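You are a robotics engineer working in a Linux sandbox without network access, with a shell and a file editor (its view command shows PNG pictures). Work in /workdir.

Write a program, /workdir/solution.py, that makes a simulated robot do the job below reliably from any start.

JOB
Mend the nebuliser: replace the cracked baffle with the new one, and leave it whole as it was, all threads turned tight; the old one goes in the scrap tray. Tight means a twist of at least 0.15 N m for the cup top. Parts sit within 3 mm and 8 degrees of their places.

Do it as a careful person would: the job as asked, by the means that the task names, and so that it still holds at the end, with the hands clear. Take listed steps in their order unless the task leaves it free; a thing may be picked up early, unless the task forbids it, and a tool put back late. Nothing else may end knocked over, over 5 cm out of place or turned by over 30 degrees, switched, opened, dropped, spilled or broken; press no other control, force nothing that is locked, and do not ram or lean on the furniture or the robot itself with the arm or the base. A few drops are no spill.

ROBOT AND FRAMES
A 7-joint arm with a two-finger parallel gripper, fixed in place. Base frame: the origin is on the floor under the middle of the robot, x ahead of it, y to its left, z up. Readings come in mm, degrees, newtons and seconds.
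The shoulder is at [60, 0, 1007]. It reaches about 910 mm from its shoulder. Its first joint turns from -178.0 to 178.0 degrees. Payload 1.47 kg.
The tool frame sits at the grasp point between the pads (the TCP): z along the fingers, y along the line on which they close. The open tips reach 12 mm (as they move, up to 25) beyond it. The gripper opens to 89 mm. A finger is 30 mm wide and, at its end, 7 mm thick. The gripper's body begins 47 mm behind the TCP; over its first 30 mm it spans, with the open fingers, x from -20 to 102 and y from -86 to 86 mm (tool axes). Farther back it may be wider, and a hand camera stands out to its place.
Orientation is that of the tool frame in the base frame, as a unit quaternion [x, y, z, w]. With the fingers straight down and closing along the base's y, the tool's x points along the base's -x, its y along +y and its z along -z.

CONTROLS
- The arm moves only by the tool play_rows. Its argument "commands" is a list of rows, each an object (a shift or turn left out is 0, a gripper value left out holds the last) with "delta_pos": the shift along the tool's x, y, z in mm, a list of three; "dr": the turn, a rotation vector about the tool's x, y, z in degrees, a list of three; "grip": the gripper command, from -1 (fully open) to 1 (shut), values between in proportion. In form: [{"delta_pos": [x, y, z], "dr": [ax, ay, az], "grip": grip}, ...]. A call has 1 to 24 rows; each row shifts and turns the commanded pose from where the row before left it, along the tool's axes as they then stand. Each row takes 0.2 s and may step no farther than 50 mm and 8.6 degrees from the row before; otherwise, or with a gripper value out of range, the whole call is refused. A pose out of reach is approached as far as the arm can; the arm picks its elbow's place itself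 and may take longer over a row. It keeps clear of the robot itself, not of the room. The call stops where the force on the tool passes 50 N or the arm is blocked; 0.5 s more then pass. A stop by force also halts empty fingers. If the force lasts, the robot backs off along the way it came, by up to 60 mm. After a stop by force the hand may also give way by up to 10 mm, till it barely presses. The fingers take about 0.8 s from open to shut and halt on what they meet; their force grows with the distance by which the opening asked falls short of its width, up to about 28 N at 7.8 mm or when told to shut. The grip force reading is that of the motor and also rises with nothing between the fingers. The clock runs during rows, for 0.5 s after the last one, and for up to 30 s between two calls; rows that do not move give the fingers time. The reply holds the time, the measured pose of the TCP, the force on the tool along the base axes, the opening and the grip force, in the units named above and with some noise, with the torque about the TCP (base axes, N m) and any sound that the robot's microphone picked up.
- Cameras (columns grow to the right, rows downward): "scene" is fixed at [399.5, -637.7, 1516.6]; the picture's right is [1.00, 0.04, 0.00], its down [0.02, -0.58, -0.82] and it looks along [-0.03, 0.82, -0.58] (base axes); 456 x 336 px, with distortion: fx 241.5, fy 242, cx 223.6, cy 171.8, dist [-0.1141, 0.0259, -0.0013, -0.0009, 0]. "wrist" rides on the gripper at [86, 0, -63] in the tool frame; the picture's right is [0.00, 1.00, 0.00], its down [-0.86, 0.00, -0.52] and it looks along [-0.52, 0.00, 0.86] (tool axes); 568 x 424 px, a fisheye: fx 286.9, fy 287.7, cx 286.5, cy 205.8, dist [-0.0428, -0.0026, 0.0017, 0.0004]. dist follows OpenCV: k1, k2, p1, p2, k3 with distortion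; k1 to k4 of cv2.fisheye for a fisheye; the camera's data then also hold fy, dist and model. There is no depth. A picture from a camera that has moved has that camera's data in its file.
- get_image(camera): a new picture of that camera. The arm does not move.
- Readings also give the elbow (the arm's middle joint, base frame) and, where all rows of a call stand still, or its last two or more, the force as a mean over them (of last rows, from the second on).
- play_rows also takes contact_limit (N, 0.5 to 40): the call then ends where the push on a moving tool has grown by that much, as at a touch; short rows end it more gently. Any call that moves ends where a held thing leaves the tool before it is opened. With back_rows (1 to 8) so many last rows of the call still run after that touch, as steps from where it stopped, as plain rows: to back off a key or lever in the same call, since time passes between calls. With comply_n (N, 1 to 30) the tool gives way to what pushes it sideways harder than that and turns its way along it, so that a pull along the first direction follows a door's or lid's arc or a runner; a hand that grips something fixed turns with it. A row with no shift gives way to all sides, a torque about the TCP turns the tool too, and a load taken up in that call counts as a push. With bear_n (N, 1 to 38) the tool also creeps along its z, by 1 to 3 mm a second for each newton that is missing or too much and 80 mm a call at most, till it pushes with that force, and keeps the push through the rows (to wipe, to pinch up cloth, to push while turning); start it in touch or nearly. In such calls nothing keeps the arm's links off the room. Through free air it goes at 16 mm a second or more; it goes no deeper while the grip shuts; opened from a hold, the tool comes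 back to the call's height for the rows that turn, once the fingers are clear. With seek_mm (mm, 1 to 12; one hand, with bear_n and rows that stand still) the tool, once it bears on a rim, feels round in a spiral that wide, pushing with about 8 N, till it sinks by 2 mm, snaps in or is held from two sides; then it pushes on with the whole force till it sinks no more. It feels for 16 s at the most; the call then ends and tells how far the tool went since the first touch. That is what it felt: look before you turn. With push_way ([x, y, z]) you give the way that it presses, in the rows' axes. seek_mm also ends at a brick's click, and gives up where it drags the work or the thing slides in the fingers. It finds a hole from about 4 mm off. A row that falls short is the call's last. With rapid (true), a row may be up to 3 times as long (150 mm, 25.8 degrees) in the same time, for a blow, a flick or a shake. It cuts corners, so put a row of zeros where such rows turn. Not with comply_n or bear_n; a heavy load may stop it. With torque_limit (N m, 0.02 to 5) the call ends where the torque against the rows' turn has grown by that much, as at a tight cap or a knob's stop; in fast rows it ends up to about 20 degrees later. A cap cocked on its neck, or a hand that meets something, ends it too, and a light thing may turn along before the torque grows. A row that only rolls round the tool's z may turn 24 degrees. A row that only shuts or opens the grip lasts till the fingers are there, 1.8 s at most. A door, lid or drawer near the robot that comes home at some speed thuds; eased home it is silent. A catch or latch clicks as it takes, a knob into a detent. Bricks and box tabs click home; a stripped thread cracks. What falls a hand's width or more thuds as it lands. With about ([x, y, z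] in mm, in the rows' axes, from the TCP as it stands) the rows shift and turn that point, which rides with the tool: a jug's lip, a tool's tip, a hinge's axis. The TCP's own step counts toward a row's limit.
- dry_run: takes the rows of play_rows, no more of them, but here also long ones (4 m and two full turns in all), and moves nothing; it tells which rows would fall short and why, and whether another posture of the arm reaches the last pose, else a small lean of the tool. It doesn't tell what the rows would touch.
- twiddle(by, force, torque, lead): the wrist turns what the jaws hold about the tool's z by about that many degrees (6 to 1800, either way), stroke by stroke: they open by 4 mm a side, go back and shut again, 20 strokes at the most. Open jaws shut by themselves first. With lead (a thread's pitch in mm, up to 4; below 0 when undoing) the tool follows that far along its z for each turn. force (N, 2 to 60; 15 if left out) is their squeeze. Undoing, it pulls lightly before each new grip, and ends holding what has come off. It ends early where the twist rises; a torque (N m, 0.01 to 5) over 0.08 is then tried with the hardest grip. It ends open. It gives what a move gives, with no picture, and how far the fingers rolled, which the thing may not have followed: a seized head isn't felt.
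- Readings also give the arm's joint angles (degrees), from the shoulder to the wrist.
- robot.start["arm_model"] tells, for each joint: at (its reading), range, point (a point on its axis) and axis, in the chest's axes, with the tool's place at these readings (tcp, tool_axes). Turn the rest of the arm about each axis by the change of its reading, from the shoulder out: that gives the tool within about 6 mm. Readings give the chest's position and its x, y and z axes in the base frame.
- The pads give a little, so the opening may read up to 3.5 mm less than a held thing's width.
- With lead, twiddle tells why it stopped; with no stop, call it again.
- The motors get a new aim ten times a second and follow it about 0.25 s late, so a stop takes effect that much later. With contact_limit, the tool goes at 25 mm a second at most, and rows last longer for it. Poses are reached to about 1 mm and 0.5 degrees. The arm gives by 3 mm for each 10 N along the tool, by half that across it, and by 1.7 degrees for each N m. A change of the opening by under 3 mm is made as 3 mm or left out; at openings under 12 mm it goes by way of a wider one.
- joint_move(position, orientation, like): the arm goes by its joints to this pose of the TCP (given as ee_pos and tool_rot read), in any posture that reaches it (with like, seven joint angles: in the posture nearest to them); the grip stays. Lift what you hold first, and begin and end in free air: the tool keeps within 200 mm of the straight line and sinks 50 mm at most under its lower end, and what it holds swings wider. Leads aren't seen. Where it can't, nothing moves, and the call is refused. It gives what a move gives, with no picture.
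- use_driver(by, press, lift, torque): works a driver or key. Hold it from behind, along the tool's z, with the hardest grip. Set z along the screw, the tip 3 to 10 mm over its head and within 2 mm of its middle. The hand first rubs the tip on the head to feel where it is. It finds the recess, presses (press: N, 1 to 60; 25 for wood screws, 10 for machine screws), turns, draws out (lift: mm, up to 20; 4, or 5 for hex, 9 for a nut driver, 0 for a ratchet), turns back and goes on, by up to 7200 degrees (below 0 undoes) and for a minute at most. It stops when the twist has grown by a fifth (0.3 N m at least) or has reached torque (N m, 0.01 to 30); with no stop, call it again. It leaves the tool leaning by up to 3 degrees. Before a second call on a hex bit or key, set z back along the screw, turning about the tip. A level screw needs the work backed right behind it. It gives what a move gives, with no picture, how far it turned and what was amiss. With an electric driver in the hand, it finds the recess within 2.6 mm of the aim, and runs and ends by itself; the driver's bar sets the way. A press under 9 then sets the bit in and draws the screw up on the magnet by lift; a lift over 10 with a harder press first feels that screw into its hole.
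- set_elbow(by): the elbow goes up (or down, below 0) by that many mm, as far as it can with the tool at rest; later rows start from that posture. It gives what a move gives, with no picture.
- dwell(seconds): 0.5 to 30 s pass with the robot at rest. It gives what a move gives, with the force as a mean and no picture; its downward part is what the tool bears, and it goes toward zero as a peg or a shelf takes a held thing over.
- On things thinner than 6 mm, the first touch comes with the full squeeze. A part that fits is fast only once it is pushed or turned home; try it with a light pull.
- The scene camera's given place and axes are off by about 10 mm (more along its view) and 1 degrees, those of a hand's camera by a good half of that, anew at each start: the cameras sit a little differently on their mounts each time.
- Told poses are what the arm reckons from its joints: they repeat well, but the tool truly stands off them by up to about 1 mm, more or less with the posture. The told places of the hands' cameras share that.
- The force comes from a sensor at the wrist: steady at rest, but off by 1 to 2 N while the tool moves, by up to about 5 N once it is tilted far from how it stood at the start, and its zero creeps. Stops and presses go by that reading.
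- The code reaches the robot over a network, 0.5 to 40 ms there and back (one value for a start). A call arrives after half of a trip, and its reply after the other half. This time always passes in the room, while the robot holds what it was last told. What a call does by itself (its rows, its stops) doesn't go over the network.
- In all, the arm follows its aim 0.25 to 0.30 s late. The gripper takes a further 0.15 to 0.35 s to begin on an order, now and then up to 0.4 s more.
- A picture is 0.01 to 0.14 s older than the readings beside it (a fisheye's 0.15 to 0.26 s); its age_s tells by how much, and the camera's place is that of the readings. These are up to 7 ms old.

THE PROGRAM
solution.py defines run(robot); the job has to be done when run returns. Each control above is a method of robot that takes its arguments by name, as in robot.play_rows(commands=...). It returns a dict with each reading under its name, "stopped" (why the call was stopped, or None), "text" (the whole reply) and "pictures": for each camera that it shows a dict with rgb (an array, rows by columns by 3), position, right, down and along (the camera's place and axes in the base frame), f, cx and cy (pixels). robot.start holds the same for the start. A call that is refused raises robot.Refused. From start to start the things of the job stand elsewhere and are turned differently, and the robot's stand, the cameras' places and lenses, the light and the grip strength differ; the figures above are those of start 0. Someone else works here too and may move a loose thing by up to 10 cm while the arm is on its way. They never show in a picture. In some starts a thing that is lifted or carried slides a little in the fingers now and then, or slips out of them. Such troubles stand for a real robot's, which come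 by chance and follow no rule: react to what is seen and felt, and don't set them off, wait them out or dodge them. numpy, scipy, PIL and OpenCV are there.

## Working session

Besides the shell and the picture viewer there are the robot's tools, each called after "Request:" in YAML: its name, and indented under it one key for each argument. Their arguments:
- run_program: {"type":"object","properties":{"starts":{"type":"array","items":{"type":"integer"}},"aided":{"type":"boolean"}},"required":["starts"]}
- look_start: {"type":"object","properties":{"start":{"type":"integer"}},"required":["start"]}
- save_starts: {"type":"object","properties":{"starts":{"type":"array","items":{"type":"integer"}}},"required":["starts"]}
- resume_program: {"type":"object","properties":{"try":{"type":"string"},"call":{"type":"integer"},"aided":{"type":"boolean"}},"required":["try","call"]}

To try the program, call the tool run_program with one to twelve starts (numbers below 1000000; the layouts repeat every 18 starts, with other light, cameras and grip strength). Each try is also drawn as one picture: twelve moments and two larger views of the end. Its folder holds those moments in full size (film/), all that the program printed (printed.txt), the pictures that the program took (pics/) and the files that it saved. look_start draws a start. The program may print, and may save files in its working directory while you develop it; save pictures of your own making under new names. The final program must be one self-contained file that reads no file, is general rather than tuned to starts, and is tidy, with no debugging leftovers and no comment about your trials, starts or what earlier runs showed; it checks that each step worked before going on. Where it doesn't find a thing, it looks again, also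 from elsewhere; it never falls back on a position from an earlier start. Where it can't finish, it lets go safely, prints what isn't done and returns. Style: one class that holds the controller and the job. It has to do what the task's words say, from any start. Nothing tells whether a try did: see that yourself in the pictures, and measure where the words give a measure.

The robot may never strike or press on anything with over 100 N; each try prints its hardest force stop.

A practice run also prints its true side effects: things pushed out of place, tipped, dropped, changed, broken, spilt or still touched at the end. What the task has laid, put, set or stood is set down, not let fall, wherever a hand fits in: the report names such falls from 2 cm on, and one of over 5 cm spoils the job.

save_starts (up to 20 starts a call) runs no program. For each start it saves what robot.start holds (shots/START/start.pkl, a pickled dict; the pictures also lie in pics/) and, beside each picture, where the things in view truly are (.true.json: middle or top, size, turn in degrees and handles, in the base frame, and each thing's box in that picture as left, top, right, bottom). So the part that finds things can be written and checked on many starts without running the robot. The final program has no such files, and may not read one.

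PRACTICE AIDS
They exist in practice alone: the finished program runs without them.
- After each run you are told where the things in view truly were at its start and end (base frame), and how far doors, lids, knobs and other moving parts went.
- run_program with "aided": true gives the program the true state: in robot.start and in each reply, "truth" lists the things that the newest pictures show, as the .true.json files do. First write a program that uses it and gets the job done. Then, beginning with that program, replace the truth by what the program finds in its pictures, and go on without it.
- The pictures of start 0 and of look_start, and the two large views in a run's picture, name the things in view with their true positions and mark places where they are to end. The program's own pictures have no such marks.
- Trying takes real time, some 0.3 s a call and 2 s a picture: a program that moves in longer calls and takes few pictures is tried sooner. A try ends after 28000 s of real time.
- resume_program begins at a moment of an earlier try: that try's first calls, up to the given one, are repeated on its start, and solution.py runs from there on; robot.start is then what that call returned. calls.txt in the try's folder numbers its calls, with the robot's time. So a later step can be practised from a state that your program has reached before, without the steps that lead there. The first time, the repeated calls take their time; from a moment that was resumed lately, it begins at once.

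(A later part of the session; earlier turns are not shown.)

```bash
cd /workdir && sed -n 1,450p ctl.py
```

```text
class Mender:
    """The arm's controller and the job. A step that doesn't work out raises RuntimeError and is tried again."""

    def __init__(self, robot):
        self.robot = robot
        self.reading = robot.start
        self.mount = np.zeros(6)    # how the hand camera sits off its told place
        self.grey = 120.0           # the bench's colour in the pictures
        self.cup = None             # the point of the bench under the cup's axis
        self.front = 180.0          # the heading of the nebuliser's front
        self.spout = 0.0            # the spout's heading from that front, as it was found
        self.inside = None          # how far each point of the map lies inside the bench's edge
        self.room = None            # how far the bench is bare round it
        self.clutter = 0 * MAP[..., 2]    # how high things that are no part of the job stand there
        self.poses = {}             # where each thing was last known to be
        self.held = None            # the part in the fingers
        self.grip = None            # its pose in the tool's frame
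        self.dropped = False        # whether the part at hand has fallen since it was last seen
        self.blocked = []           # tool axes with which the fingers didn't get at it
        self.idle_force = np.zeros(3)

    # The arm

    @property
    def tcp(self):
        return np.array(self.reading['ee_pos'])

    @property
    def axes(self):
        return Rotation.from_quat(self.reading['tool_rot']).as_matrix()

    @property
    def heading(self):
        return outward(self.tcp) + wrap(bearing(self.axes[:, 1]) + 90 - outward(self.tcp))

    @property
    def lean(self):
        return np.degrees(np.arctan2(self.axes[2, 0], -self.axes[2, 2]))

    @property
    def back(self):
        """The tool's heading that has the camera behind the cup and the spout between the fingers."""
        return wrap(self.front + self.spout + 180)

    @property
    def held_pose(self):
        return Record(place=self.tcp + self.axes @ self.grip.place, axes=self.axes @ self.grip.axes)

    @property
    def foot_height(self):
        """How high over the bench the held part's foot is."""
        return self.held_pose.place[2] - self.cup[2]

    def play(self, rows, **options):
        """Runs the rows and tells whether they ran to their end."""
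        for first in range(0, len(rows), 24):
            self.reading = self.robot.play_rows(commands=rows[first:first + 24], **options)
            if self.held and ('left the tool' in self.reading['text'] or self.reading['width'] < self.grip.width - 6):
                self.dropped = True
                raise RuntimeError(f'the {self.forget_held().name} left the fingers')
            if 'out of reach' in self.reading['text']:
                raise RuntimeError('the arm fell short of a pose')
            if self.reading['stopped']:
                return False
        return True

    def rows_through(self, stations, step):
        """Rows that lead through stations, each a point, a heading and a lean."""
        point, axes, angles = self.tcp, self.axes, np.array([self.heading, self.lean])
        rows = []
        for goal, *goal_angles in stations:
            askew = Rotation.from_matrix(hand(*angles).T @ axes).as_rotvec(degrees=True)
            count = int(max(length(goal - point) / step, (length(goal_angles - angles) + length(askew)) / 8.4)) + 1
            shift, swing = (goal - point) / count, (goal_angles - angles) / count
            for left in reversed(range(count)):
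                point, angles = point + shift, angles + swing
                new_axes = hand(*angles) @ turn(askew * left / count)
                rows.append(dict(delta_pos=(shift @ axes).tolist(),
                                 dr=Rotation.from_matrix(axes.T @ new_axes).as_rotvec(degrees=True).tolist()))
                axes = new_axes
        return rows

    def move(self, *stations, step=35):
        """Goes through free air and comes to rest."""
        if not self.play(self.rows_through(stations, step) + [{}] * 2):
            self.play([{}] * 3)
            raise RuntimeError('the arm was stopped on its way')

    def shift(self, by, step=12):
        self.move((self.tcp + by, self.heading, self.lean), step=step)

    def lowest(self, relief, point, heading, lean, opening=None):
        """The least height of the TCP over a point at which the hand and its load are above a relief."""
        points = hand_points(opening or self.reading['width'])
        if self.held and not opening:
            points = np.vstack([points, self.grip.place + cloud(self.held, self.grip.axes)])
        points = points @ hand(heading, lean).T
        return self.cup[2] + (relief[cells(point + points)] - points[:, 2]).max()

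    def above(self, point, heading, lean, height=0):
        """A station over a point that is clear of the things on the bench, drawn in as far as the arm's reach asks."""
        relief = self.relief(24)
        for at in np.linspace(point * FLAT + max(point[2], height) * UP, SHOULDER, 60):
            at[2] = max(at[2], self.lowest(relief, at, heading, lean) + 10)
            if span(at, heading, lean) < SPAN - 5:
                break
        return at, heading, lean

    def legs_to(self, point, heading, lean):
        """The way to a station as straight runs of close stations. The tool doesn't turn while it leans steeply."""
        here, there = (*self.tcp, self.heading), (*point, heading)
        corners = ([(*here, self.lean)] + [(*here, 0)] * int(self.lean > 45)
                   + [(*there, 0)] * int(lean > 45) + [(*there, lean)])
        return [np.linspace(start, end, int(length(np.subtract(end, start)) / 4) + 2)
                for start, end in zip(corners, corners[1:])]

    def travel(self, point, heading, lean=0):
        """Goes to a station, over the top of the things on the bench unless it is close by."""
        stations = []
        if length((point - self.tcp) * FLAT) > 30 or abs(heading - self.heading) + abs(lean - self.lean) > 20:
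            legs, relief = self.legs_to(point, heading, lean), self.relief(24)
            height = max(self.cup[2] + CRUISE, *(self.lowest(relief, at[:3], *at[3:]) + 10 for at in np.vstack(legs)))
            stations = [self.above(at[:3], *at[3:], height)
                        for at in np.vstack([legs[0][0]] + [leg[:0:-16][::-1] for leg in legs])]
        self.move(*stations, (point, heading, lean))

    def carry(self, point, heading, lean=0, floor=0):
        """Takes the held part till the TCP is over a point, close above what it passes so that it can't fall far."""
        relief, stations = np.maximum(self.relief(15), floor), []
        for leg in self.legs_to(point * FLAT + self.tcp * UP, heading, lean):
            heights = [self.lowest(relief, at[:3], *at[3:]) + CLEARANCE for at in leg]
            leg[:, 2] = ndimage.grey_closing(np.pad(heights, 9, 'edge'), 9)[9:-9]
            stations += [(at[:3], *at[3:]) for at in leg[abs(np.diff(leg[:, 2], 2, prepend=0, append=0)) > 1]]
        self.move(*stations, step=16)

    def settle(self, point, offset=np.zeros(3)):
        """Works off the joints' stiction till a point of the tool's frame is right over the given one."""
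        for _ in range(3):
            error = point - self.tcp - self.axes @ offset
            if length(error * [1, 1, 0.3]) < 0.4:
                return
            self.play([dict(delta_pos=np.clip(0.75 * error @ self.axes, -9, 9).tolist())])

    def feel(self, by, force=2.5, step=2):
        """Shifts the tool gently and tells whether it met something."""
        count = min(24, int(length(by) / step) + 1)
        return not self.play([dict(delta_pos=(by @ self.axes / count).tolist())] * count, contact_limit=force)

    def roll(self, angle, **options):
        """Turns the tool clockwise, as seen from above, following the cup's thread."""
        count = int(abs(angle) / 14) + 1
        row = dict(dr=[0, 0, angle / count], delta_pos=[0, 0, angle / count * PITCH / 360])
        return self.play([row] * count, **options)

    def forget_held(self):
        part, self.held = self.held, None
        self.poses[part.name] = self.held_pose
        return part

    def set_jaws(self, width):
        if self.held:
            self.forget_held()
        self.play([dict(grip=float(np.clip(1 - width / 44.5, -1, 1)))])

    def take_hold(self, part):
        """Shuts the fingers on a part, which centres it between them and squares it up."""
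        pose = self.poses[part.name]
        place, axes = (pose.place - self.tcp) @ self.axes, self.axes.T @ pose.axes
        if abs(axes[1, 2]) < 0.7:
            axes = turn(np.degrees(np.cross(axes[:, 2], unit(axes[:, 2] * [1, 0, 1])))) @ axes
        across = cloud(part, axes)[:, 1]
        place[1] = -(across.min() + across.max()) / 2
        self.idle_force = np.array(self.reading['ft_force'])
        self.set_jaws(0)
        width = width_in(part, axes)
        if not (width - 5 if plumb(pose) else 12) < self.reading['width'] < width + 10:
            self.set_jaws(np.ptp(across) + 20)
            self.dropped = True
            raise RuntimeError(f'the fingers missed the {part.name}')
        self.held, self.grip = part, Record(place=place, axes=axes, width=self.reading['width'])

    def let_go(self):
        self.set_jaws(self.reading['width'] + 20)
        self.shift(-55 * self.axes[:, 2])

    def lean_for(self, point):
        """The least outward lean with which the tool gets over a point."""
        high = point * FLAT + (self.cup[2] + 150) * UP
        return next((lean for lean in (0, *range(8, 40, 4)) if span(high, outward(point), lean) < SPAN), 40)

    def get_ready(self):
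        """Takes a posture, elbow up, that leaves the wrist room to roll both ways."""
        if self.tcp[2] < 1050:
            with suppress(RuntimeError):
                self.move(self.above(self.tcp, self.heading, self.lean, 1080))
        self.reading = self.robot.joint_move(position=[535, 0, 1127], orientation=[1, 0, 0, 0],
                                             like=[0, 0, 0, 90, 0, 90, 0])

    def keep_posture(self):
        joints = self.reading['joint angles']
        if max(abs(joints[2]), abs(joints[4])) > 30:
            self.get_ready()

    # Looking

    def picture(self):
        return self.robot.get_image(camera='wrist')['pictures']['wrist']

    def look(self):
        return make_view(self.picture(), self.grey, self.mount)

    def look_from(self, point, heading, lean=0):
        self.travel(point, heading, lean)
        return self.look()

    def look_at_front(self):
        return self.look_from(self.cup - 125 * way(self.back) + 245 * UP, self.back, 40)

    def views_over(self, point, distance):
        """Two views down on a point, side by side."""
        out, lean = outward(point), np.clip((length((point - SHOULDER) * FLAT) - 380) / 8, 0, 40)
        middle = point - distance * hand(out, lean)[:, 2]
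        return [self.look_from(*self.above(middle + side * way(out + 90), out, lean)) for side in (-50, 50)]

    def overview(self, x):
        """Two pictures of the bench from high up, side by side."""
        pictures = []
        for y in (-120, 120):
            self.move((self.tcp * FLAT + max(self.tcp[2], 1000) * UP, self.heading, self.lean),
                      (np.array([x, y, 1150.0]), 0, 38))
            pictures.append(self.picture())
        return pictures

    def views_of(self, pictures):
        return [make_view(picture, self.grey, self.mount) for picture in pictures]

    def survey(self):
        """Finds the nebuliser, the new baffle, the scrap tray and the bare parts of the bench."""
        for x in OVERVIEWS:
            pictures = self.overview(x)
            self.grey = np.percentile(pictures[0]['rgb'][100:-100, 140:-140], 40, axis=(0, 1))
            if self.sight_cup(self.views_of(pictures)) and self.calibrate(pictures):
                break
        else:
            raise RuntimeError('the nebuliser is not to be seen')
        for part in (MOUTHPIECE, CUP_TOP, GUARD, OLD_BAFFLE):
            self.poses[part.name] = self.seat_of(part)
        for x in reversed(OVERVIEWS):
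            if self.sight_trays(self.views_of(pictures)):
                return self.map_bench(self.views_of(pictures))
            pictures = self.overview(x)
        raise RuntimeError('the new baffle or the scrap tray is not to be seen')

    def sight_cup(self, views):
        """Finds the cup roughly: of the teal things on which two views agree, the one with its top's outline."""
        found = [patch for z in range(700, 960, 8)
                 for patch in patches(views, 'teal', grid(np.array([600, 0, z]), 400, 5), 25)]
        for place in distinct(found)[:8]:
            poses = [(place - drop * UP, turn(UP * self.front)) for drop in range(32, 160, 6)]
            cup = recognise(views, CLOSED_CUP, poses, 27, FLOATING)
            if cup.match > 0.45:
                self.cup = cup.place
                return self.find_nebuliser(CLOSED_CUP)
        return False

    def find_nebuliser(self, marker):
        """Looks down on the nebuliser's last known place for its cup and for the button that tells its front."""
        for aside in (0, 50, -50):
            heading = outward(self.cup) + aside
            views = [self.look_from(self.cup - 70 * way(heading) + 290 * UP, heading, 20)]
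            poses = [(place, turn(UP * self.front)) for place in grid(self.cup, 120, 30).reshape(-1, 3)]
            cup = recognise(views, marker, poses, 15, SLIDING)
            poses = [(cup.place + turn(UP * front) @ BUTTON_PLACE, np.eye(3)) for front in range(0, 360, 6)]
            button = recognise(views, BUTTON, poses, 9, SLIDING)
            if min(cup.match, button.match) > 0.4:
                self.cup, self.front = cup.place, bearing(button.place - cup.place) - bearing(BUTTON_PLACE)
                return True
        return False

    def calibrate(self, pictures):
        """Finds the bench's grey and height, and how the camera sits, from views all round the cup and a touch."""
        points = grid(self.cup, 220, 6)
        beside = abs(self.gap_to_case(points) - 50) < 25
        self.grey = self.grey * np.median([sample(view, view.rgb, points)[beside]
                                           for view in self.views_of(pictures)], (0, 1))
        out = outward(self.cup)
        views = [self.look(), self.look_at_front(), self.look_from(self.cup + 240 * UP, out + 120),
                 self.look_from(self.cup + 240 * UP + 60 * way(out + 110), out + 10),
                 self.look_from(self.cup + 240 * UP, out - 110)]
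        if not self.fit_mount(views, FLOATING):
            return False
        self.set_jaws(0)
        self.travel(self.cup + (DOME + TIPS + 14) * UP + 3 * way(self.back), self.back)
        if not self.feel(-26 * UP, step=1.1):
            self.set_jaws(89)
            return False
        self.cup[2] = self.tcp[2] - TIPS - DOME
        self.shift(12 * UP)
        self.set_jaws(89)
        views += [self.look(), self.look_from(self.cup + 168 * UP, self.back)]
        self.shift(45 * UP)
        if not self.fit_mount(views, SLIDING):
            return False
        self.follow_button(views[:2])
        self.spout = self.spout_heading(views[1])
        return True

    def fit_mount(self, views, slack):
        mount = np.zeros(6)
        cup = Record(place=self.cup)
        for reach in (14, 4):
            views = [remount(view, mount) for view in views]
            cup = fit(views, CLOSED_CUP, cup.place, turn(UP * self.front), slack, reach, mount)
            mount = cup.mount
        if cup.match > 0.75:
            self.cup, self.mount = cup.place, mount
        return cup.match > 0.75

    def follow_button(self, views):
        button = recognise(views, BUTTON, [(self.cup + turn(UP * self.front) @ BUTTON_PLACE, np.eye(3))], 18, SLIDING)
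        if button.match > 0.7:
            self.front = bearing(button.place - self.cup) - bearing(BUTTON_PLACE)

    def spout_heading(self, view):
        """Where the spout points, counted from the nebuliser's front."""
        cup = recognise([view], CLOSED_CUP, [(self.cup, turn(UP * self.front))], 9, SLIDING)
        if cup.match > 0.7:
            self.cup = cup.place
            self.follow_button([view])
        poses = [(self.cup + (MOUTHPIECE.seat + rise) * UP, turn(UP * (self.front + aside)))
                 for aside in range(-36, 37, 3) for rise in range(0, 15, 2)]
        hole = recognise([view], SPOUT_HOLE, poses, 0, (0.6, 0.6, 4, 0, 0, 10))
        if hole.match < 0.6:
            raise RuntimeError('the spout is not to be seen from the front')
        return wrap(bearing(hole.axes[:, 0]) - self.front)

    def map_bench(self, views):
        """Maps the bench by where it shows bare. What hides its far edge may be tall; the rest is low."""
        gap = self.gap_to_case(MAP)
        labels, _ = ndimage.label(np.any([bare(view, MAP + self.cup * UP) for view in views], 0))
        clear = np.isin(labels, labels[(gap < 50) & (labels > 0)])
        known = np.minimum(gap, length((MAP - self.poses[TRAY.name].place) * FLAT) - 70) < 20
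        low = cv2.erode(cv2.dilate(np.uint8(clear | known), disc(66 / CELL)), disc(54 / CELL)) > 0
        past_near_edge = np.maximum.accumulate(low)
        on_bench = past_near_edge & np.maximum.accumulate(low[::-1])[::-1]
        self.clutter = np.clip(2.2 * CELL * np.cumsum(past_near_edge & ~on_bench, 0), 60 * (on_bench & ~low), 280)
        self.inside, self.room = (CELL * ndimage.distance_transform_edt(area) for area in (on_bench, clear))

    def sight_trays(self, views):
        baffles = patches(views, 'blue', MAP + (self.cup[2] + 22) * UP, 18)
        trays = patches(views, 'red', MAP + (self.cup[2] + 15) * UP, 120)
        if not baffles or not trays or min(baffles[0].share, trays[0].share) < 0.45:
            return False
        self.poses[NEW_BAFFLE.name] = Record(place=baffles[0].place + (TRAY_FLOOR - 22) * UP, axes=np.eye(3))
        self.poses[TRAY.name] = recognise(views, TRAY, resting_poses(TRAY, trays[0].place - 15 * UP), 12, RESTING)
        return True

    def seat_of(self, part):
        return Record(place=self.cup + part.seat * UP, axes=turn(UP * (self.front + self.spout)))

    def on_cup(self, part):
        return self.poses[part.name].place[2] > self.cup[2] + part.seat - 4 and upright(self.poses[part.name])

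    def visible(self, thing):
        """The thing's shape without what the cup hides of it."""
        sunk = thing.name in (GUARD.name, OLD_BAFFLE.name, NEW_BAFFLE.name) and self.on_cup(thing)
        return shape(thing.colour, *thing.pieces, hidden_below=CUP_TOP.entry - thing.seat if sunk else -1)

    def spot(self, thing):
        """Looks for a thing near its last known pose; tells how far off it is, or None."""
        pose = self.poses[thing.name]
        points = pose.place + cloud(thing, pose.axes)
        turns = [turn(UP * by) for by in (0, -4, 4, -8, 8, -14, 14, -22, 22)]
        poses = [(points.mean(0) + by @ (pose.place - points.mean(0)), by @ pose.axes) for by in turns]
        views = [self.look()]
        found = fit(views, self.visible(thing), pose.place, pose.axes, RESTING)
        if found.match < 0.8:
            found = max(found, recognise(views, self.visible(thing), poses, 18, RESTING), key=lambda at: at.match)
        if found.match < 0.55:
            return None
        self.poses[thing.name] = found
        return length(found.place + cloud(thing, found.axes) - points).mean()

    def seek(self, thing):
        """Searches for a thing that isn't where it was: first round that place, then all over the bench."""
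        last, tried = self.poses[thing.name].place * FLAT + self.cup * UP, []
        for x in (None, *OVERVIEWS[:2]):
            self.keep_posture()
            views = self.views_of(self.overview(x)) if x else self.views_over(last, 260)
            fresh = [guess for guess in self.guesses(thing, views, last, MAP)
                     if all(length(guess - other) > 20 for other in tried)][:3]
            if any(self.examine(thing, guess) for guess in fresh):
                self.dropped = False
                return
            tried += fresh
        raise RuntimeError(f'the {thing.name} is not to be found')

    def guesses(self, thing, views, last, points):
        """Where over some points of the map the thing's middle may be, going by its colour; likeliest first."""
        low, high, found = self.relief(0, thing) - 15, self.relief(15, thing) + 32, []
        within_reach = (self.inside > 0) & (length((MAP - SHOULDER) * FLAT) < 800)
        for height in range(8, 180, 10):
            level = points + (self.cup[2] + height) * UP
            possible = (within_reach & (low < height) & (height < high))[cells(points)]
            weight = possible / (1 + length(level - last) / 600)
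            if thing.colour == 'white':
                weight[~np.all([self.plain(view, level) for view in views], 0)] *= 0.3
            found += patches(views, thing.colour, level, thing.size, weight)
        return distinct(found)

    def plain(self, view, points):
        """Where the view has nothing white before or behind these points."""
        rays = points - view.eye
        ground, *higher = (view.eye + rays * (self.cup[2] + height - view.eye[2]) / rays[..., 2:]
                           for height in np.linspace(0, CASE.height, 3))
        gap = np.min([self.gap_to_case(level) for level in (ground, *higher)], 0)
        in_tray = length(ground - self.poses[TRAY.name].place) < 90
        return (gap > 3) & ((gap < 40) | (self.room[cells(ground)] > 6) | in_tray)

    def examine(self, thing, middle):
        """Looks closely at a point to tell whether, and how, the thing rests there."""
        views = self.views_over(middle, 90 + thing.size)
        middle = (self.guesses(thing, views, middle, grid(middle * FLAT, 30 + thing.size, CELL)) + [middle])[0]
        level = self.cup[2] + (CASE.height if middle[2] > self.cup[2] + 55 else 0)
        poses = resting_poses(thing, middle * FLAT + level * UP)
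        on_bench = self.room[cells(middle)] > 0 and thing is not NEW_BAFFLE
        found = fit(views, thing, *search(views, thing, poses, 18), RESTING if on_bench else LYING, reach=4)
        if found.match < 0.75 and thing is not TRAY:
            poses = [pose for rise in (-4, 4) for pose in propped_poses(thing, middle + rise * UP)]
            propped = fit(views, thing, *search(views, thing, poses, 6), TUMBLING, reach=5)
            found = propped if propped.match > found.match + 0.15 else found
        if found.match < (0.5 if thing.colour in COLOURS else 0.62):
            return False
        self.poses[thing.name] = found
        return True

    def follow_grip(self, view):
        """Measures how the held part now sits in the fingers."""
        part, pose = self.held, self.held_pose
        if not upright(pose):
            return
        pad = np.array([(x, self.grip.width / 2 + y, z) for x in (-15, 15) for y in (-1.5, 9) for z in (-25, 25)])
        thing = shape(part.colour, *part.pieces,
                      covers=[(pad * [1, side, 1] - self.grip.place) @ self.grip.axes for side in (-1, 1)])
        slack = (0.15, 0.15, 5, 1, 1, 8)
        found = fit([view], thing, pose.place, pose.axes, slack)
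        if found.match < 0.8:
            pivot = self.tcp + 15 * self.axes[:, 2]
            turns = [turn(self.axes[:, 1] * tip + UP * twist) for tip in (-12, -6, 0, 6, 12)
                     for twist in ((-8, 0, 8) if part is MOUTHPIECE else (0,))]
```

```bash
cd /workdir && sed -n 451,881p ctl.py
```

```text
            poses = [(pivot + by @ (pose.place - pivot) - drop * UP, by @ pose.axes)
                     for by in turns for drop in range(-2, 17, 2)]
            slid = recognise([view], thing, poses, 0, slack)
            found = slid if slid.match > found.match + 0.1 else found
        if found.match > 0.45:
            self.grip.place, self.grip.axes = (found.place - self.tcp) @ self.axes, self.axes.T @ found.axes

    # Room on the bench

    def gap_to_case(self, points):
        local = ((points - self.cup) @ turn(UP * self.front))[..., :2]
        return length(np.maximum(abs(local - CASE.middle) - CASE.half, 0))

    def relief(self, margin, without=None):
        """For each point of the map, the height of the tallest thing within margin of it."""
        heights = self.clutter.copy()
        things = [(thing, self.poses[thing.name]) for thing in THINGS
                  if thing.name in self.poses and thing is not without and thing is not self.held]
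        for thing, pose in things + [(NEBULISER, Record(place=self.cup, axes=turn(UP * self.front)))]:
            points = pose.place + cloud(thing, pose.axes)
            np.maximum.at(heights, cells(points), points[:, 2] - self.cup[2])
        return cv2.dilate(heights, disc(margin / CELL))

    def best_grip(self, part, pose):
        """The station from which a part that rests freely is best taken, and its cost, 0 for an easy straight grip."""
        out = outward(pose.place)
        if abs(pose.axes[2, 2]) > 0.97 and part is not MOUTHPIECE:
            asides = np.arange(-120, 121, 20)
        else:
            asides = wrap(bearing(pose.axes[:, 0 if abs(pose.axes[2, 2]) > 0.97 else 2]) + np.arange(4) * 90 - out)
        reliefs = [self.relief(margin, part) for margin in (3, 9, 21)]
        choices = []
        for heading, lean, off in product(out + asides, (LEANS[0], -16, 0, 10, 24, 40), (0, -8, 8)):
            axes = hand(heading, lean)
            point = grip_point(part, pose, axes) + off * way(heading)
            grip = Record(place=(pose.place - point) @ axes, axes=axes.T @ pose.axes)
            approach = [point - by * axes[:, 2] for by in (42, 65)]
            opening = width_in(part, grip.axes) + 20
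            hits = [[self.lowest(relief, at, heading, lean, opening) > at[2] for relief in reliefs]
                    for at in [point] + approach]
            caught = pose.place[2] < self.cup[2] + CUP_TOP.seat and any(
                self.lowest(reliefs[0], point, heading, lean, opening * share) > point[2] + 6 for share in (0.2, 0.5))
            cost = (regrips(part, grip) + 2 * (not pinched(part, grip)) + 5 * caught
                    + np.sum(hits * np.array([[4, 1.1, 0.1], [9, 1.1, 0.1], [9, 0, 0]]))
                    + 9 * (not all(in_reach(at, heading, lean) for at in [point] + approach))
                    + 1.5 * sum(abs(axes - tried).max() < 0.2 for tried in self.blocked)
                    + (abs(heading - out) + 2 * abs(lean) + 15 * abs(off) + abs(placing_lean(grip))) / 1000)
            choices.append(Record(cost=cost, station=(point, heading, lean)))
        return min(choices, key=lambda choice: choice.cost)

    def free_spot(self, lean):
        """A roomy spot near the cup and far from the bench's edge, with a heading, that suits the next grip too."""
        room = np.minimum(self.room, CELL * ndimage.distance_transform_edt(self.relief(CELL) < 3))
        radius = length((MAP - SHOULDER) * FLAT)
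        merit = (np.minimum(room, 55) + 0.4 * np.minimum(self.inside, 135) - 0.16 * length((MAP - self.cup) * FLAT)
                 - 0.2 * np.maximum(radius - 600, 0))
        usable = (room > 30) & (radius > 280) & (radius < 660) & (np.indices(room.shape) % 6 == 0).all(0)
        choices = [(value - 0.03 * abs(outward(point) + aside - self.heading), point, outward(point) + aside)
                   for point, value in zip(MAP[usable] + self.cup * UP, merit[usable]) for aside in range(-90, 91, 30)]
        relief, found = self.relief(21), []
        for value, point, heading in sorted(choices, key=lambda choice: -choice[0]):
            axes = hand(heading, lean)
            tcp = point - self.foot_offset(axes)
            if in_reach(tcp, heading, lean) and self.lowest(relief, tcp, heading, lean, self.grip.width + 20) < tcp[2] + 9:
                pose = Record(place=tcp + axes @ self.grip.place, axes=axes @ self.grip.axes)
                cost = self.best_grip(self.held, pose).cost - (not upright(pose))
                found.append((value - 100 * cost, point, heading))
                if cost < 0.3 or len(found) > 150:
                    break
        if not found:
            raise RuntimeError('there is no free spot on the bench')
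        return max(found, key=lambda choice: choice[0])[1:]

    # Picking up and setting down

    def grip_station(self, part):
        """Where and how the tool takes the part as it now rests."""
        pose = self.poses[part.name]
        if self.on_cup(part) and part is not MOUTHPIECE:
            heading = outward(self.cup) - STROKE / 2 if part is CUP_TOP else self.back
            return grip_point(part, pose, hand(heading)), heading, 0
        grip = self.best_grip(part, pose)
        if grip.cost > 9:
            raise RuntimeError(f'the hand does not get at the {part.name}')
        return grip.station

    def close_in(self, part, distance):
        """Brings the open fingers before the part; tells where the TCP has to go from there."""
        point, heading, lean = self.grip_station(part)
        axes = hand(heading, lean)
        opening = width_in(part, axes.T @ self.poses[part.name].axes) + 20
        if abs(opening - self.reading['width']) > 4:
            self.set_jaws(opening)
        self.travel(point - distance * axes[:, 2], heading, lean)
        return point

    def line_up(self, part):
        """Finds the part and closes in till it is seen to be at rest; tells where the TCP has to go.

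        A fallen part, or one that is hidden from where the hand comes, is taken as it was seen from above.
        """
        lost = self.dropped
        for _ in range(6):
            self.keep_posture()
            if lost:
                before = self.poses[part.name]
                self.seek(part)
                self.keep_posture()
                if not plumb(self.poses[part.name]) or length(self.poses[part.name].place - before.place) < 3:
                    return self.close_in(part, 65)
            self.close_in(part, 65)
            moved = self.spot(part)
            if moved is not None:
                point, before = self.close_in(part, 42), self.poses[part.name]
                moved = self.spot(part)
            lost = moved is None
            if not lost and moved < 2:
                return point + grip_point(part, self.poses[part.name], self.axes) - grip_point(part, before, self.axes)
        raise RuntimeError(f'the {part.name} does not stay where it is')

    def pick(self, part):
        """Takes the part and frees it from the cup."""
        point = self.line_up(part)
        self.blocked.append(self.axes)
        if self.feel(point - self.tcp, force=6, step=4) and length(point - self.tcp) > 4:
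            raise RuntimeError(f'something is in the way of the hand at the {part.name}')
        self.settle(point)
        self.take_hold(part)
        self.blocked.clear()
        if self.on_cup(part):
            self.free_from_cup(part)
            self.shift(max(0, max(part.entry, GUARD.entry) - self.foot_height) * UP, step=7)

    def foot_offset(self, axes):
        """From the TCP to the underside of the held part, for these tool axes."""
        return underside((self.grip.place + cloud(self.held, self.grip.axes)) @ axes.T)

    def hover(self, point, heading, lean, floor=0):
        self.carry(point - self.foot_offset(hand(heading, lean)), heading, lean, floor)

    def set_down(self, level, leeway=11):
        """Lowers the held part and lets go of it if it comes to rest about at this level; tells whether it did."""
        self.follow_grip(self.look())
        goal = self.cup[2] + level - self.foot_offset(self.axes)[2]
        touched = self.feel((goal + 8 - self.tcp[2]) * UP, force=4, step=5) or self.feel(-20 * UP)
        if not touched or self.tcp[2] > goal + leeway:
            return False
        part = self.held
        self.let_go()
        self.poses[part.name] = settled(part, self.poses[part.name], self.cup[2] + level)
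        self.dropped = not plumb(self.poses[part.name])
        if not self.dropped and self.spot(part) is None:
            self.seek(part)
        return True

    def park(self):
        """Stands the held part on the bench, or lays it so that it can be stood up next."""
        for leeway in (9, 12, 25):
            lean = placing_lean(self.grip)
            point, heading = self.free_spot(lean)
            self.hover(point, heading, lean)
            if self.set_down(0, leeway):
                return
            self.room = np.minimum(self.room, length((MAP - point) * FLAT))
        raise RuntimeError(f'the {self.held.name} could not be set down')

    def fetch(self, part):
        """Ends with the part straight in the fingers, setting it down and taking it anew as often as that needs."""
        for _ in range(5):
            if not self.held:
                self.pick(part)
            if not regrips(part, self.grip):
                return
            self.park()
        raise RuntimeError(f'the {part.name} does not sit straight in the fingers')

    # Taking apart

    def free_from_cup(self, part):
        if part is MOUTHPIECE:
            self.ease_off()
        elif part is CUP_TOP and self.foot_height < part.entry - 1.5:
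            self.unscrew()
        elif part is GUARD:
            self.slip_off_baffle()

    def ease_off(self):
        """Twists the mouthpiece to and fro under a pull too light to lift the nebuliser."""
        twist = [dict(dr=[0, 0, 5 * sign]) for sign in (1, 1, -1, -1, -1, -1, 1, 1)]
        for count in range(24):
            force = self.reading['ft_force'] - self.idle_force
            by = 0.15 * force * FLAT + np.clip(0.45 * (7 + count // 8 + force[2]), 0, 3) * UP
            self.play([dict(delta_pos=(by @ self.axes).tolist())] + twist)
            free = self.reading['ft_force'][2] > self.idle_force[2] - 2
            if free and self.foot_height > MOUTHPIECE.entry:
                return
        raise RuntimeError('the mouthpiece does not come off')

    def regrip(self, heading):
        """Lets go of the cup top, rolls back to a heading and takes it again."""
        self.set_jaws(60)
        angle = self.heading - heading
        count = int(abs(angle) / 22) + 1
        self.play([dict(dr=[0, 0, angle / count])] * count)
        self.take_hold(CUP_TOP)

    def unscrew(self):
        for _ in range(6):
            self.roll(-4)
            self.roll(4 - STROKE)
            height = self.tcp[2]
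            self.feel(6 * UP, force=4, step=1)
            if self.tcp[2] > height + 3.5:
                return
            self.regrip(outward(self.tcp) - STROKE / 2)
        raise RuntimeError('the cup top does not come off')

    def slip_off_baffle(self):
        """Raises the guard a little and makes sure that the baffle doesn't come along in it."""
        for _ in range(6):
            self.shift(15 * UP, step=3)
            view, opening = self.look(), grid(self.held_pose.place + 37 * UP, 3, 1)
            if max(sample(view, tint(view, baffle.colour), opening).mean() for baffle in (OLD_BAFFLE, NEW_BAFFLE)) < 0.45:
                return
            self.feel(-19 * UP)
            self.set_jaws(40)
            self.move((self.tcp, self.heading + 15, 0))
            self.take_hold(GUARD)
        raise RuntimeError('the baffle sticks in the spray guard')

    def take_off(self, part):
        if not self.held:
            self.pick(part)
        self.park()

    def scrap(self, part):
        self.fetch(part)
        for _ in range(6):
            tray = self.poses[TRAY.name].place
            point = tray - way(outward(tray)) * min(15, self.lean_for(tray))
            self.hover(point, outward(tray), self.lean_for(point), floor=TRAY_RIM + 5)
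            moved = self.spot(TRAY)
            if moved is None:
                self.seek(TRAY)
            elif moved < 8:
                break
        else:
            raise RuntimeError('the scrap tray does not stay where it is')
        if not self.set_down(TRAY_FLOOR):
            raise RuntimeError('the floor of the scrap tray was not felt')
        if self.spot(TRAY) is None:
            self.seek(TRAY)
        if length((self.poses[part.name].place - self.poses[TRAY.name].place) * FLAT) > 50:
            raise RuntimeError('the cracked baffle is not in the scrap tray')

    # Putting together

    def aim_at_cup(self, heading):
        """Looks at the cup and at the held part in one picture."""
        marker = CLOSED_CUP if self.held is MOUTHPIECE else OPEN_CUP
        for _ in range(5):
            self.carry(self.cup - 25 * way(heading), heading)
            view = self.look()
            found = recognise([view], marker, [(self.cup, turn(UP * self.front))], 15, SLIDING)
            if found.match < 0.55:
                self.find_nebuliser(marker)
                continue
            before, self.cup = self.cup, found.place
            if length(self.cup - before) < 3:
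                self.follow_button([view])
                self.follow_grip(view)
                return
        raise RuntimeError('the cup is not to be found')

    def tap(self, aside):
        """Lowers the held part beside the cup's axis till it touches; tells the height of its foot."""
        start = self.cup + aside + (self.held.entry + 4) * UP
        lift = max(0, start[2] - self.held_pose.place[2]) * UP
        self.play(self.rows_through([(self.tcp + lift, self.heading, 0),
                                     (start - hand(self.heading) @ self.grip.place, self.heading, 0)], 7))
        self.settle(start, self.grip.place)
        self.feel((self.held.seat - 4 - self.foot_height) * UP, step=1.5)
        return self.foot_height

    def insert(self, heading):
        """Sets the held part onto the cup, feeling round if it lands on a rim; tells that rim's height."""
        part = self.held
        self.aim_at_cup(heading)
        if regrips(part, self.grip):
            raise RuntimeError(f'the {part.name} has slid in the fingers')
        if part is MOUTHPIECE:
            heading = self.heading + wrap(self.front + self.spout - bearing(self.held_pose.axes[:, 0]))
        over = self.cup - hand(heading) @ self.grip.place
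        self.move((over * FLAT + self.tcp * UP, heading, 0),
                  (over + (max(part.entry, GUARD.entry) + 8) * UP, heading, 0), step=15)
        if part.entry < GUARD.entry:
            self.feel((part.entry + 4 - self.foot_height) * UP, step=4)
        shallow = part is CUP_TOP or part is MOUTHPIECE
        rim = self.tap(3.2 * way(heading + 90)) if shallow else part.entry
        entered = rim - 1.3 if shallow else part.seat + 6
        if self.tap(np.zeros(3)) > entered:
            self.play([{}] * 4, bear_n=6, seek_mm=4)
        if self.foot_height < entered:
            return rim
        self.shift(45 * UP, step=7)
        self.park()
        raise RuntimeError(f'the {part.name} does not go in')

    def screw_tight(self):
        """Runs the cup top down in long strokes and tightens it in small steps, feeling the twist."""
        out, idle = outward(self.tcp), self.reading['ft_torque'][2]
        self.play([dict(delta_pos=[0, 0, 1.5])])
        total = 0
        for _ in range(160):
            twist = self.reading['ft_torque'][2] - idle
            if twist > TIGHT:
                return
            if twist > 0.2 and total < 360 or total > FREE_RUN + 480:
                break
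            if self.heading < out - STROKE / 2 + 8:
                self.regrip(out + STROKE / 2)
            before = self.heading
            if total < FREE_RUN - 5 and twist < 0.1:
                self.roll(min(FREE_RUN - total, before - out + STROKE / 2), torque_limit=0.13)
            else:
                self.roll(6 if twist < 0.1 else 2 if twist < 0.22 else 0.8)
            total += before - self.heading
        raise RuntimeError('the thread of the cup top does not take')

    def push_on(self, rim):
        """Works the mouthpiece on till it holds, sets its spout right and presses it home with shut fingers."""
        twist = [dict(dr=[0, 0, 1.5 * sign]) for sign in (1, 1, -1, -1, -1, -1, 1, 1)]
        for force in (10, 12, 14, 16):
            self.play([{}] * 4 + twist, bear_n=force, comply_n=2)
            if self.foot_height < rim - 6:
                break
        else:
            self.ease_off()
            self.shift(45 * UP)
            self.park()
            raise RuntimeError('the mouthpiece does not go on')
        self.let_go()
        for _ in range(4):
            error = self.spout_heading(self.look_at_front()) - self.spout
            if abs(error) < 3.5:
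                break
            self.poses[MOUTHPIECE.name].axes = turn(UP * (self.front + self.spout + error))
            point, heading, _ = self.grip_station(MOUTHPIECE)
            self.travel(point + 45 * UP, heading)
            self.feel(point - self.tcp, force=6, step=4)
            self.take_hold(MOUTHPIECE)
            self.play([dict(dr=[0, 0, error / 6])] * 6)
            self.let_go()
        self.travel(self.cup + (DOME + TIPS + 14) * UP + 3 * way(self.back), self.back)
        self.set_jaws(0)
        self.feel(-18 * UP, step=1.1)
        for force in (16, 20, 24, 28, 33, 38):
            self.play([{}] * 7, bear_n=force, comply_n=2)
            if 'snap' in self.reading['text'] or self.tcp[2] < self.cup[2] + DOME + TIPS + 0.7:
                break
        self.shift(25 * UP)
        self.set_jaws(89)

    def check_seated(self, part):
        views = [self.look_from(self.cup + (CRUISE + 5) * UP, self.back + aside) for aside in (40, -40)]
        seat = self.seat_of(part)
        poses = [(seat.place + rise * UP, seat.axes) for rise in range(0, 24, 2)]
        found = recognise(views, self.visible(part), poses, 6, (9, 9, 9, 0, 0, 9))
        if found.match > 0.5:
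            self.poses[part.name] = found
        if found.match < 0.5 or found.place[2] > seat.place[2] + 2.5:
            raise RuntimeError(f'the {part.name} is not home')

    def put_on(self, part):
        self.fetch(part)
        rim = self.insert(outward(self.cup) + STROKE / 2 if part is CUP_TOP else self.back)
        if part is MOUTHPIECE:
            self.push_on(rim)
        else:
            if part is CUP_TOP:
                self.screw_tight()
            self.let_go()
        self.check_seated(part)
        if part is MOUTHPIECE and abs(self.spout_heading(self.look_at_front()) - self.spout) > 6:
            raise RuntimeError('the spout points askew')

    # The job

    def back_off(self):
        """Gets the hand clear after a mishap. What is on the cup is left there."""
        if self.held:
            foot = self.held_pose.place - self.cup
            if length(foot * FLAT) < 15 and foot[2] < self.held.entry - 1:
                self.set_jaws(self.reading['width'] + 20)
        elif self.dropped and self.grip:
            self.set_jaws(self.grip.width + 6)
        if self.cup is not None and self.tcp[2] < self.cup[2] + CRUISE:
            self.feel((-10 if self.held else -50) * self.axes[:, 2], force=8, step=5)
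        if not self.held:
            self.keep_posture()

    def attempt(self, step, *parts, tries=5):
        for _ in range(tries):
            try:
                step(*parts)
                return True
            except (RuntimeError, self.robot.Refused) as trouble:
                print(f'Trouble: {trouble}.')
            with suppress(RuntimeError, self.robot.Refused):
                self.back_off()
        return False

    def withdraw(self):
        if self.held:
            self.park()
        if self.cup is not None:
            self.travel(self.cup - 120 * way(outward(self.cup)) + 320 * UP, outward(self.cup))

    def mend(self):
        steps = [('get the arm ready', self.get_ready), ('find the things', self.survey)]
        steps += [(f'take off the {part.name}', self.take_off, part) for part in (MOUTHPIECE, CUP_TOP, GUARD)]
        steps += [('scrap the cracked baffle', self.scrap, OLD_BAFFLE)]
        steps += [(f'fit the {part.name}', self.put_on, part) for part in (NEW_BAFFLE, GUARD, CUP_TOP, MOUTHPIECE)]
        while steps and self.attempt(*steps[0][1:]):
            steps.pop(0)
        self.attempt(self.withdraw, tries=2)
        print('Not done: ' + '; '.join(step[0] for step in steps) + '.' if steps else 'The nebuliser is mended.')


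def run(robot):
    Mender(robot).mend()
```

```bash
cd /workdir && cat tail.py t_plan.py j_drop2.py j_drop.py mkjob.py summ.py dsum.py ed.py
```

```text
# ---- development logging
import builtins, pickle, functools, traceback, time as _time
LOG = open('log.txt', 'w'); PICS = []; TRUTH = {}; DEPTH = [0]; COUNT = [0]; NOW = [0]
np.set_printoptions(precision=1, suppress=True, linewidth=200)
def log(*a): builtins.print('%4d %5.0f' % (COUNT[0], NOW[0]), ' ' * DEPTH[0], *a, file=LOG, flush=True)
WID = [0]; LASTFEEL = [0]
def print(*a): log('PRINT', *a, WID, LASTFEEL); builtins.print(*a)
class Budget(BaseException): pass
class Spy:
    def __init__(s, r): s.r = r; s.start = r.start; s.Refused = r.Refused; s.m = None
    def __getattr__(s, name):
        def f(**k):
            COUNT[0] += 1
            if COUNT[0] > BUDGET: raise Budget()
            r = getattr(s.r, name)(**k)
            for x in r.get('truth') or []:
                o = TRUTH.get(x['name'])
                if o and 'centre' in x and 'shirt' not in x['name'] and (x['name'] not in [p.name for p in (MOUTHPIECE, CUP_TOP, GUARD, OLD_BAFFLE, NEW_BAFFLE)] or abs(x['tilt'] - o['tilt']) > 8) and length(np.subtract(o['centre'], x['centre'])) > 2.5: log('MOVED', x['name'], o['centre'], x['centre'], x['yaw'], x['tilt'])
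                TRUTH[x['name']] = x
            if name == 'get_image':
                P = dict(r['pictures']['wrist']); m = s.m
                P.update(png=cv2.imencode('.jpg', P.pop('rgb'), [1, 97, cv2.IMWRITE_JPEG_SAMPLING_FACTOR, cv2.IMWRITE_JPEG_SAMPLING_FACTOR_444])[1], known=dict(TRUTH), ee=m.tcp, R=m.axes, tag=str(COUNT[0]), grey=m.grey, mount=m.mount); PICS.append(P)
            else:
                NOW[0] = r['time']
                x = [l[:150] for l in r['text'].split('\n') if not l.startswith(('mean force', 'chest', 'elbow', 'truth', 'pictures', 'time:', 'ee_pos', 'tool_rot', 'ft_force:', 'ft_torque:', 'width', 'grip_force', 'joint')) and 'as much as was asked' not in l and 'stops so far' not in l]
                if x: log('#', np.array(r['ee_pos']), r['width'], x)
                if k.get('commands', [{}])[0].get('grip') == 1 and r['width'] > 1: WID[0] = r['width']
                if k.get('contact_limit') == 6: LASTFEEL[:] = r['ee_pos'], r['ft_force'], r['ft_torque']
                if 'bear_n' in k: log('bear', k['bear_n'], np.array(r['ee_pos']), r['ft_force'])
            return r
        return f
def brief(v):
    if isinstance(v, Record): return getattr(v, 'name', None) or getattr(v, 'colour', None) or 'at %s m=%.2f' % (v.place, getattr(v, 'match', -1)) if not hasattr(v, 'rgb') else 'view'
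    if isinstance(v, (list, tuple)): return '[' + ','.join(brief(x) for x in v[:3]) + ']'
    if isinstance(v, dict) or callable(v) or np.size(v) > 12: return '.'
    return '%.1f' % v if isinstance(v, float) else str(v)
def err(part, pose):
    t = TRUTH.get(part.name)
    if not t: return ''
    c = np.vstack(part.pieces); c = pose.place + pose.axes @ ((c.min(0) + c.max(0)) / 2)
    return 'err %s tilt %d/%.0f' % (c - t['centre'], t['tilt'], np.degrees(np.arccos(np.clip(pose.axes[2, 2], -1, 1)))) + (' yaw %.0f' % wrap(bearing(pose.axes[:, 0]) + 90 - t['yaw']) if part is MOUTHPIECE else '')
def cuperr(m):
    t = TRUTH.get('loan nebuliser')
    return 'cup %s front %.1f ' % (m.cup, m.front) + ('err %s %.1f' % (m.cup - (t['centre'] + 36 * way(t['yaw']) - 57 * UP), wrap(m.front + 90 - t['yaw'])) if t and m.cup is not None else '')
EXTRA = dict(spout_heading=lambda m, v: cuperr(m) + ' true %.1f' % wrap(TRUTH['mouthpiece']['yaw'] - TRUTH['loan nebuliser']['yaw']) if TRUTH else '', spot=lambda m, p: brief(m.poses[p.name]) + ' ' + err(p, m.poses[p.name]) + ' last %.2f' % LAST[0], check_seated=lambda m, p: brief(m.poses[p.name]) + err(p, m.poses[p.name]),
    examine=lambda m, p, x: '%.2f ' % LAST[0] + err(p, m.poses[p.name]),
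    follow_grip=lambda m, v: '%s m=%.2f %s' % (m.grip.place, LAST[0], err(m.held, m.held_pose)), take_hold=lambda m, p: '%s %s' % (m.grip.place, m.grip.width),
    fit_mount=lambda m, *a: '%.2f %s %s' % (LAST[0], m.mount, cuperr(m)), find_nebuliser=lambda m, *a: '%.2f ' % LAST[0] + cuperr(m), aim_at_cup=lambda m, *a: cuperr(m), sight_trays=lambda m, v: '%s %s' % (brief(m.poses.get('scrap tray')), brief(m.poses.get('new baffle'))),
    tap=lambda m, *a: '%s %s' % (m.held_pose.place - m.cup, m.reading['ft_force']), screw_tight=lambda m: str(TQ[-30:]))
LAST = [0]; TQ = []
_fit = fit
def fit(*a, **k):
    f = _fit(*a, **k); LAST[0] = f.match; return f
def traced(name):
    f = getattr(Mender, name)
    def g(m, *a, **k):
        big = name not in EXTRA and name not in ('spout_heading', 'free_spot', 'guesses', 'grip_station')
        if big: log('>', name, *map(brief, a), np.round(m.reading['joint angles']).astype(int) if name in ('pick', 'get_ready', 'set_down') else '')
        DEPTH[0] += 1
        try: r = f(m, *a, **k)
        finally: DEPTH[0] -= 1
        if not big or r is not None: log('<', name, *map(brief, a), '=', brief(r), EXTRA[name](m, *a) if name in EXTRA else '')
        return r
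    setattr(Mender, name, g)
for _n in list(EXTRA) + 'get_ready grip_station survey sight_cup calibrate spout_heading seek guesses free_spot pick set_down park take_off scrap put_on insert push_on slip_off_baffle withdraw'.split():
    if hasattr(Mender, _n): traced(_n)
_roll = Mender.roll
def _r(m, *a, **k):
    r = _roll(m, *a, **k); TQ.append(m.reading['ft_torque'][2]); return r
Mender.roll = _r
BUDGET = 650
def job(m): m.mend()
def run(robot):
    spy = Spy(robot); m = spy.m = Mender(spy)
    try: job(m)
    except BaseException: print(traceback.format_exc()[-900:])
    finally:
        pickle.dump(PICS, open('pics.pkl', 'wb')); pickle.dump({k: v for k, v in m.__dict__.items() if k not in ('robot', 'reading') and not callable(v)}, open('state.pkl', 'wb'))
        log('END', [(k, v['centre'], v['yaw'], v['tilt']) for k, v in TRUTH.items() if k in ('mouthpiece', 'cup top', 'loan nebuliser')])
exec(open('t_seek.py').read())
rng=np.random.default_rng(1)
for d in ('028_start56','028_start66','028_start59'):
  m,L=mender(d)
  for part in (MOUTHPIECE,):
    out=[]; keep=m.poses[part.name]
    for i in range(10):
        R=m.relief(3,part)
        while True:
            spot=m.cup+rng.uniform(-200,200,3)*FLAT; P=resting_poses(part,spot)[30:]; pl,ax=P[rng.integers(len(P))]
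            if m.inside[cells(spot)]>40 and R[cells(pl+cloud(part,ax))].max()==0: break
        pose=Record(place=pl,axes=ax); s=''
        for k in range(6):
            m.poses[part.name]=pose; m.held=None; g=m.best_grip(part,pose); pt,h,l=g.station; A=hand(h,l)
            m.grip=Record(place=(pose.place-pt)@A,axes=A.T@pose.axes); m.grip.width=width_in(part,m.grip.axes)
            s+='%.0f:%.1f '%(l,g.cost-regrips(part,m.grip))
            if not regrips(part,m.grip): break
            m.held=part; m.reading.update(ee_pos=pt,tool_rot=Rotation.from_matrix(A).as_quat(),width=m.grip.width)
            l=placing_lean(m.grip); sp,h=m.free_spot(l); A=hand(h,l)
            pose=settled(part,Record(place=sp-m.foot_offset(A)+A@m.grip.place,axes=A@m.grip.axes),740)
        out.append(s)
    m.held=None; m.poses[part.name]=keep
    print(part.name,'| '.join(out))
BUDGET = 900
def drop(m, rng):
    room = np.minimum(m.inside, 170) - 3 * m.relief(30) - np.maximum(length((MAP - SHOULDER) * FLAT) - 600, 0) + rng.uniform(0, 40, m.inside.shape) - 0.1 * length((MAP - m.cup) * FLAT)
    p = MAP.reshape(-1, 3)[room.argmax()] + m.cup * UP
    m.hover(p, outward(p) + rng.uniform(-130, 130), 0, floor=rng.uniform(25, 80))
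    m.reading = m.robot.play_rows(commands=[dict(grip=float(1 - (m.reading['width'] + 8) / 44.5)), dict(dr=[0, 6, 0]), dict(dr=[0, 6, 0]), {}, {}, dict(dr=[0, -6, 0], delta_pos=[0, 0, -20]), dict(dr=[0, -6, 0])])
    log('DROP', m.held.name, m.held_pose.place - m.cup * UP)
    with suppress(RuntimeError): m.play([dict(grip=1)])
    m.back_off()
def job(m):
    rng = np.random.default_rng(int(abs(sum(m.tcp)) * 10) + SEED)
    m.get_ready(); m.survey()
    for part, n in PLAN:
        ok = m.attempt(m.fetch, part)
        for i in range(n):
            if not ok: break
            drop(m, rng); c = COUNT[0]
            ok = m.attempt(m.fetch, part, tries=4)
            log('RESULT', part.name, ok, COUNT[0] - c, TRUTH[part.name]['centre'], TRUTH[part.name]['tilt'])
        if m.held: m.attempt(m.park)
        m.dropped = False; m.blocked = []
def print(*a): log('PRINT', *a, WID, LASTFEEL)
SEED = 1; PLAN = [(MOUTHPIECE, 4)]
BUDGET = 900
CASES = [('off', MOUTHPIECE), ('off', CUP_TOP), ('off', GUARD), ('off', OLD_BAFFLE), ('on', NEW_BAFFLE), ('on', GUARD), ('on', CUP_TOP), ('on', MOUTHPIECE)]
def job(m):
    rng = np.random.default_rng(int(abs(sum(m.tcp)) * 10) + SEED)
    plan = {(CASES[i][0], CASES[i][1].name): rng.uniform(0.1, 1) for i in rng.choice(8, NDROP, replace=False)}
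    log('PLAN', plan)
    phase = ['off']; incarry = [False]
    put_on, carry, play = m.put_on, m.carry, m.play
    def _put(p): phase[0] = 'on'; return put_on(p)
    def _carry(*a, **k):
        incarry[0] = True
        try: return carry(*a, **k)
        finally: incarry[0] = False
    def _play(rows, **o):
        if incarry[0] and m.held and (phase[0], m.held.name) in plan:
            f = plan.pop((phase[0], m.held.name)); k = max(3, int(f * (len(rows) - 2)))
            rows = [dict(r) for r in rows[:k]]; rows[max(0, k - 2)]['grip'] = float(1 - (m.reading['width'] + 6) / 44.5)
            for i in range(0, len(rows), 24): m.reading = m.robot.play_rows(commands=rows[i:i + 24])
            log('DROP', m.held.name, m.held_pose.place - m.cup * UP, 'gap to case %.0f' % m.gap_to_case(m.held_pose.place))
            m.reading = m.robot.play_rows(commands=[{}] * 2 + [dict(delta_pos=(20 * UP @ m.axes).tolist())] * 2)
            return play([dict(grip=1)])
        return play(rows, **o)
    m.put_on, m.carry, m.play = _put, _carry, _play
    m.mend()
SEED = 0; NDROP = 2
import sys,pickle,base64,zlib,numpy as np
# mkjob.py jobfile [run whose state is embedded]
s=open('vis.py').read()+open('ctl.py').read()+open('tail.py').read()
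if len(sys.argv)>2:
    S=pickle.load(open(f'runs/{sys.argv[2]}/state.pkl','rb'))
    for k in ('inside','room','clutter'): S[k]=np.clip(S[k],0,255).astype(np.uint8)
    s+='import base64, zlib\nSTATE = pickle.loads(zlib.decompress(base64.b64decode(%r)))\n'%base64.b64encode(zlib.compress(pickle.dumps(S)))
    s+='def restore(m):\n    m.__dict__.update(STATE)\n    for k in ("inside","room","clutter"): setattr(m,k,STATE[k]*1.0)\n'
open('solution.py','w').write(s+open(sys.argv[1]).read())
import sys,glob,re,numpy as np
for d in sorted(x for a in sys.argv[1:] for x in glob.glob(f'runs/{a}*')):
    T=open(d+'/log.txt').read()
    taps=[b.count('< tap') for b in T.split('> insert')[1:]]
    sp=[float(x) for x in re.findall(r'< spot .* = [\d.]+ at .*? m=([\d.]+)',T)]
    fg=re.findall(r'follow_grip view = None \[(.*?)\] m=([\d.]+)',T)
    J=np.array([[int(v) for v in x.split()] for x in re.findall(r'> (?:pick|set_down) .*?\[([-\d ]+)\]',T)] or [[0]*7])
    print(d[5:],'taps',taps,'spot min',min(sp or [0]),'grip z',[round(float(a.split()[2])) for a,b in fg],'m',min([b for a,b in fg] or [0]),'J3/5',abs(J).max(0)[[2,4]],'ready',T.count('> get_ready'),'seek',T.count('> seek'),'moved',sorted(set(re.findall(r'MOVED ([a-z ]+) \[',T))),'tq',re.findall(r'([\d.]+)\]\n',''.join(l+'\n' for l in T.split('\n') if 'screw_tight' in l)),re.findall(r'Trouble: (.*)',T)[:4])
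import sys,glob,re
for d in sorted(x for a in sys.argv[1:] for x in glob.glob(f'runs/{a}*')):
    out=d[5:]
    for l in open(d+'/log.txt'):
        n=l[:4].strip()
        if 'DROP' in l: out+='\n  %s DROP %s:'%(n,l.split('DROP ')[1][:5])
        elif (m:=re.search(r'< examine .* = (\w+) ([\d.]+) err \[(.*?)\] tilt (\S+)',l)): out+=' ex%s(%s)'%(('+',m[4]) if m[1]=='True' else ('-',m[2]))
        elif (m:=re.search(r'take_hold .* = None .*\] ([\d.]+)',l)) and 'DROP' in out: out+=' H%d'%float(m[1])
        elif (m:=re.search(r'free_spot (\S+)',l)) and 'DROP' in out: out+=' P%d'%float(m[1])
        elif re.search('set_down.*False',l): out+=' sdF'
        elif 'Trouble' in l: out+=' [%s %s]'%(n,l.split('Trouble: ')[1].strip()[:34])
        elif 'passed its limit' in l: out+=' [%s FORCE]'%n
        elif 'RESULT' in l: out+=' => '+' '.join(re.search(r'(True|False) (\d+)',l).groups())
    print(out)
def sub(f,*pairs):
    s=open(f).read()
    for a,b in zip(pairs[::2],pairs[1::2]):
        assert s.count(a)==1,(s.count(a),a)
        s=s.replace(a,b)
    open(f,'w').write(s)
```

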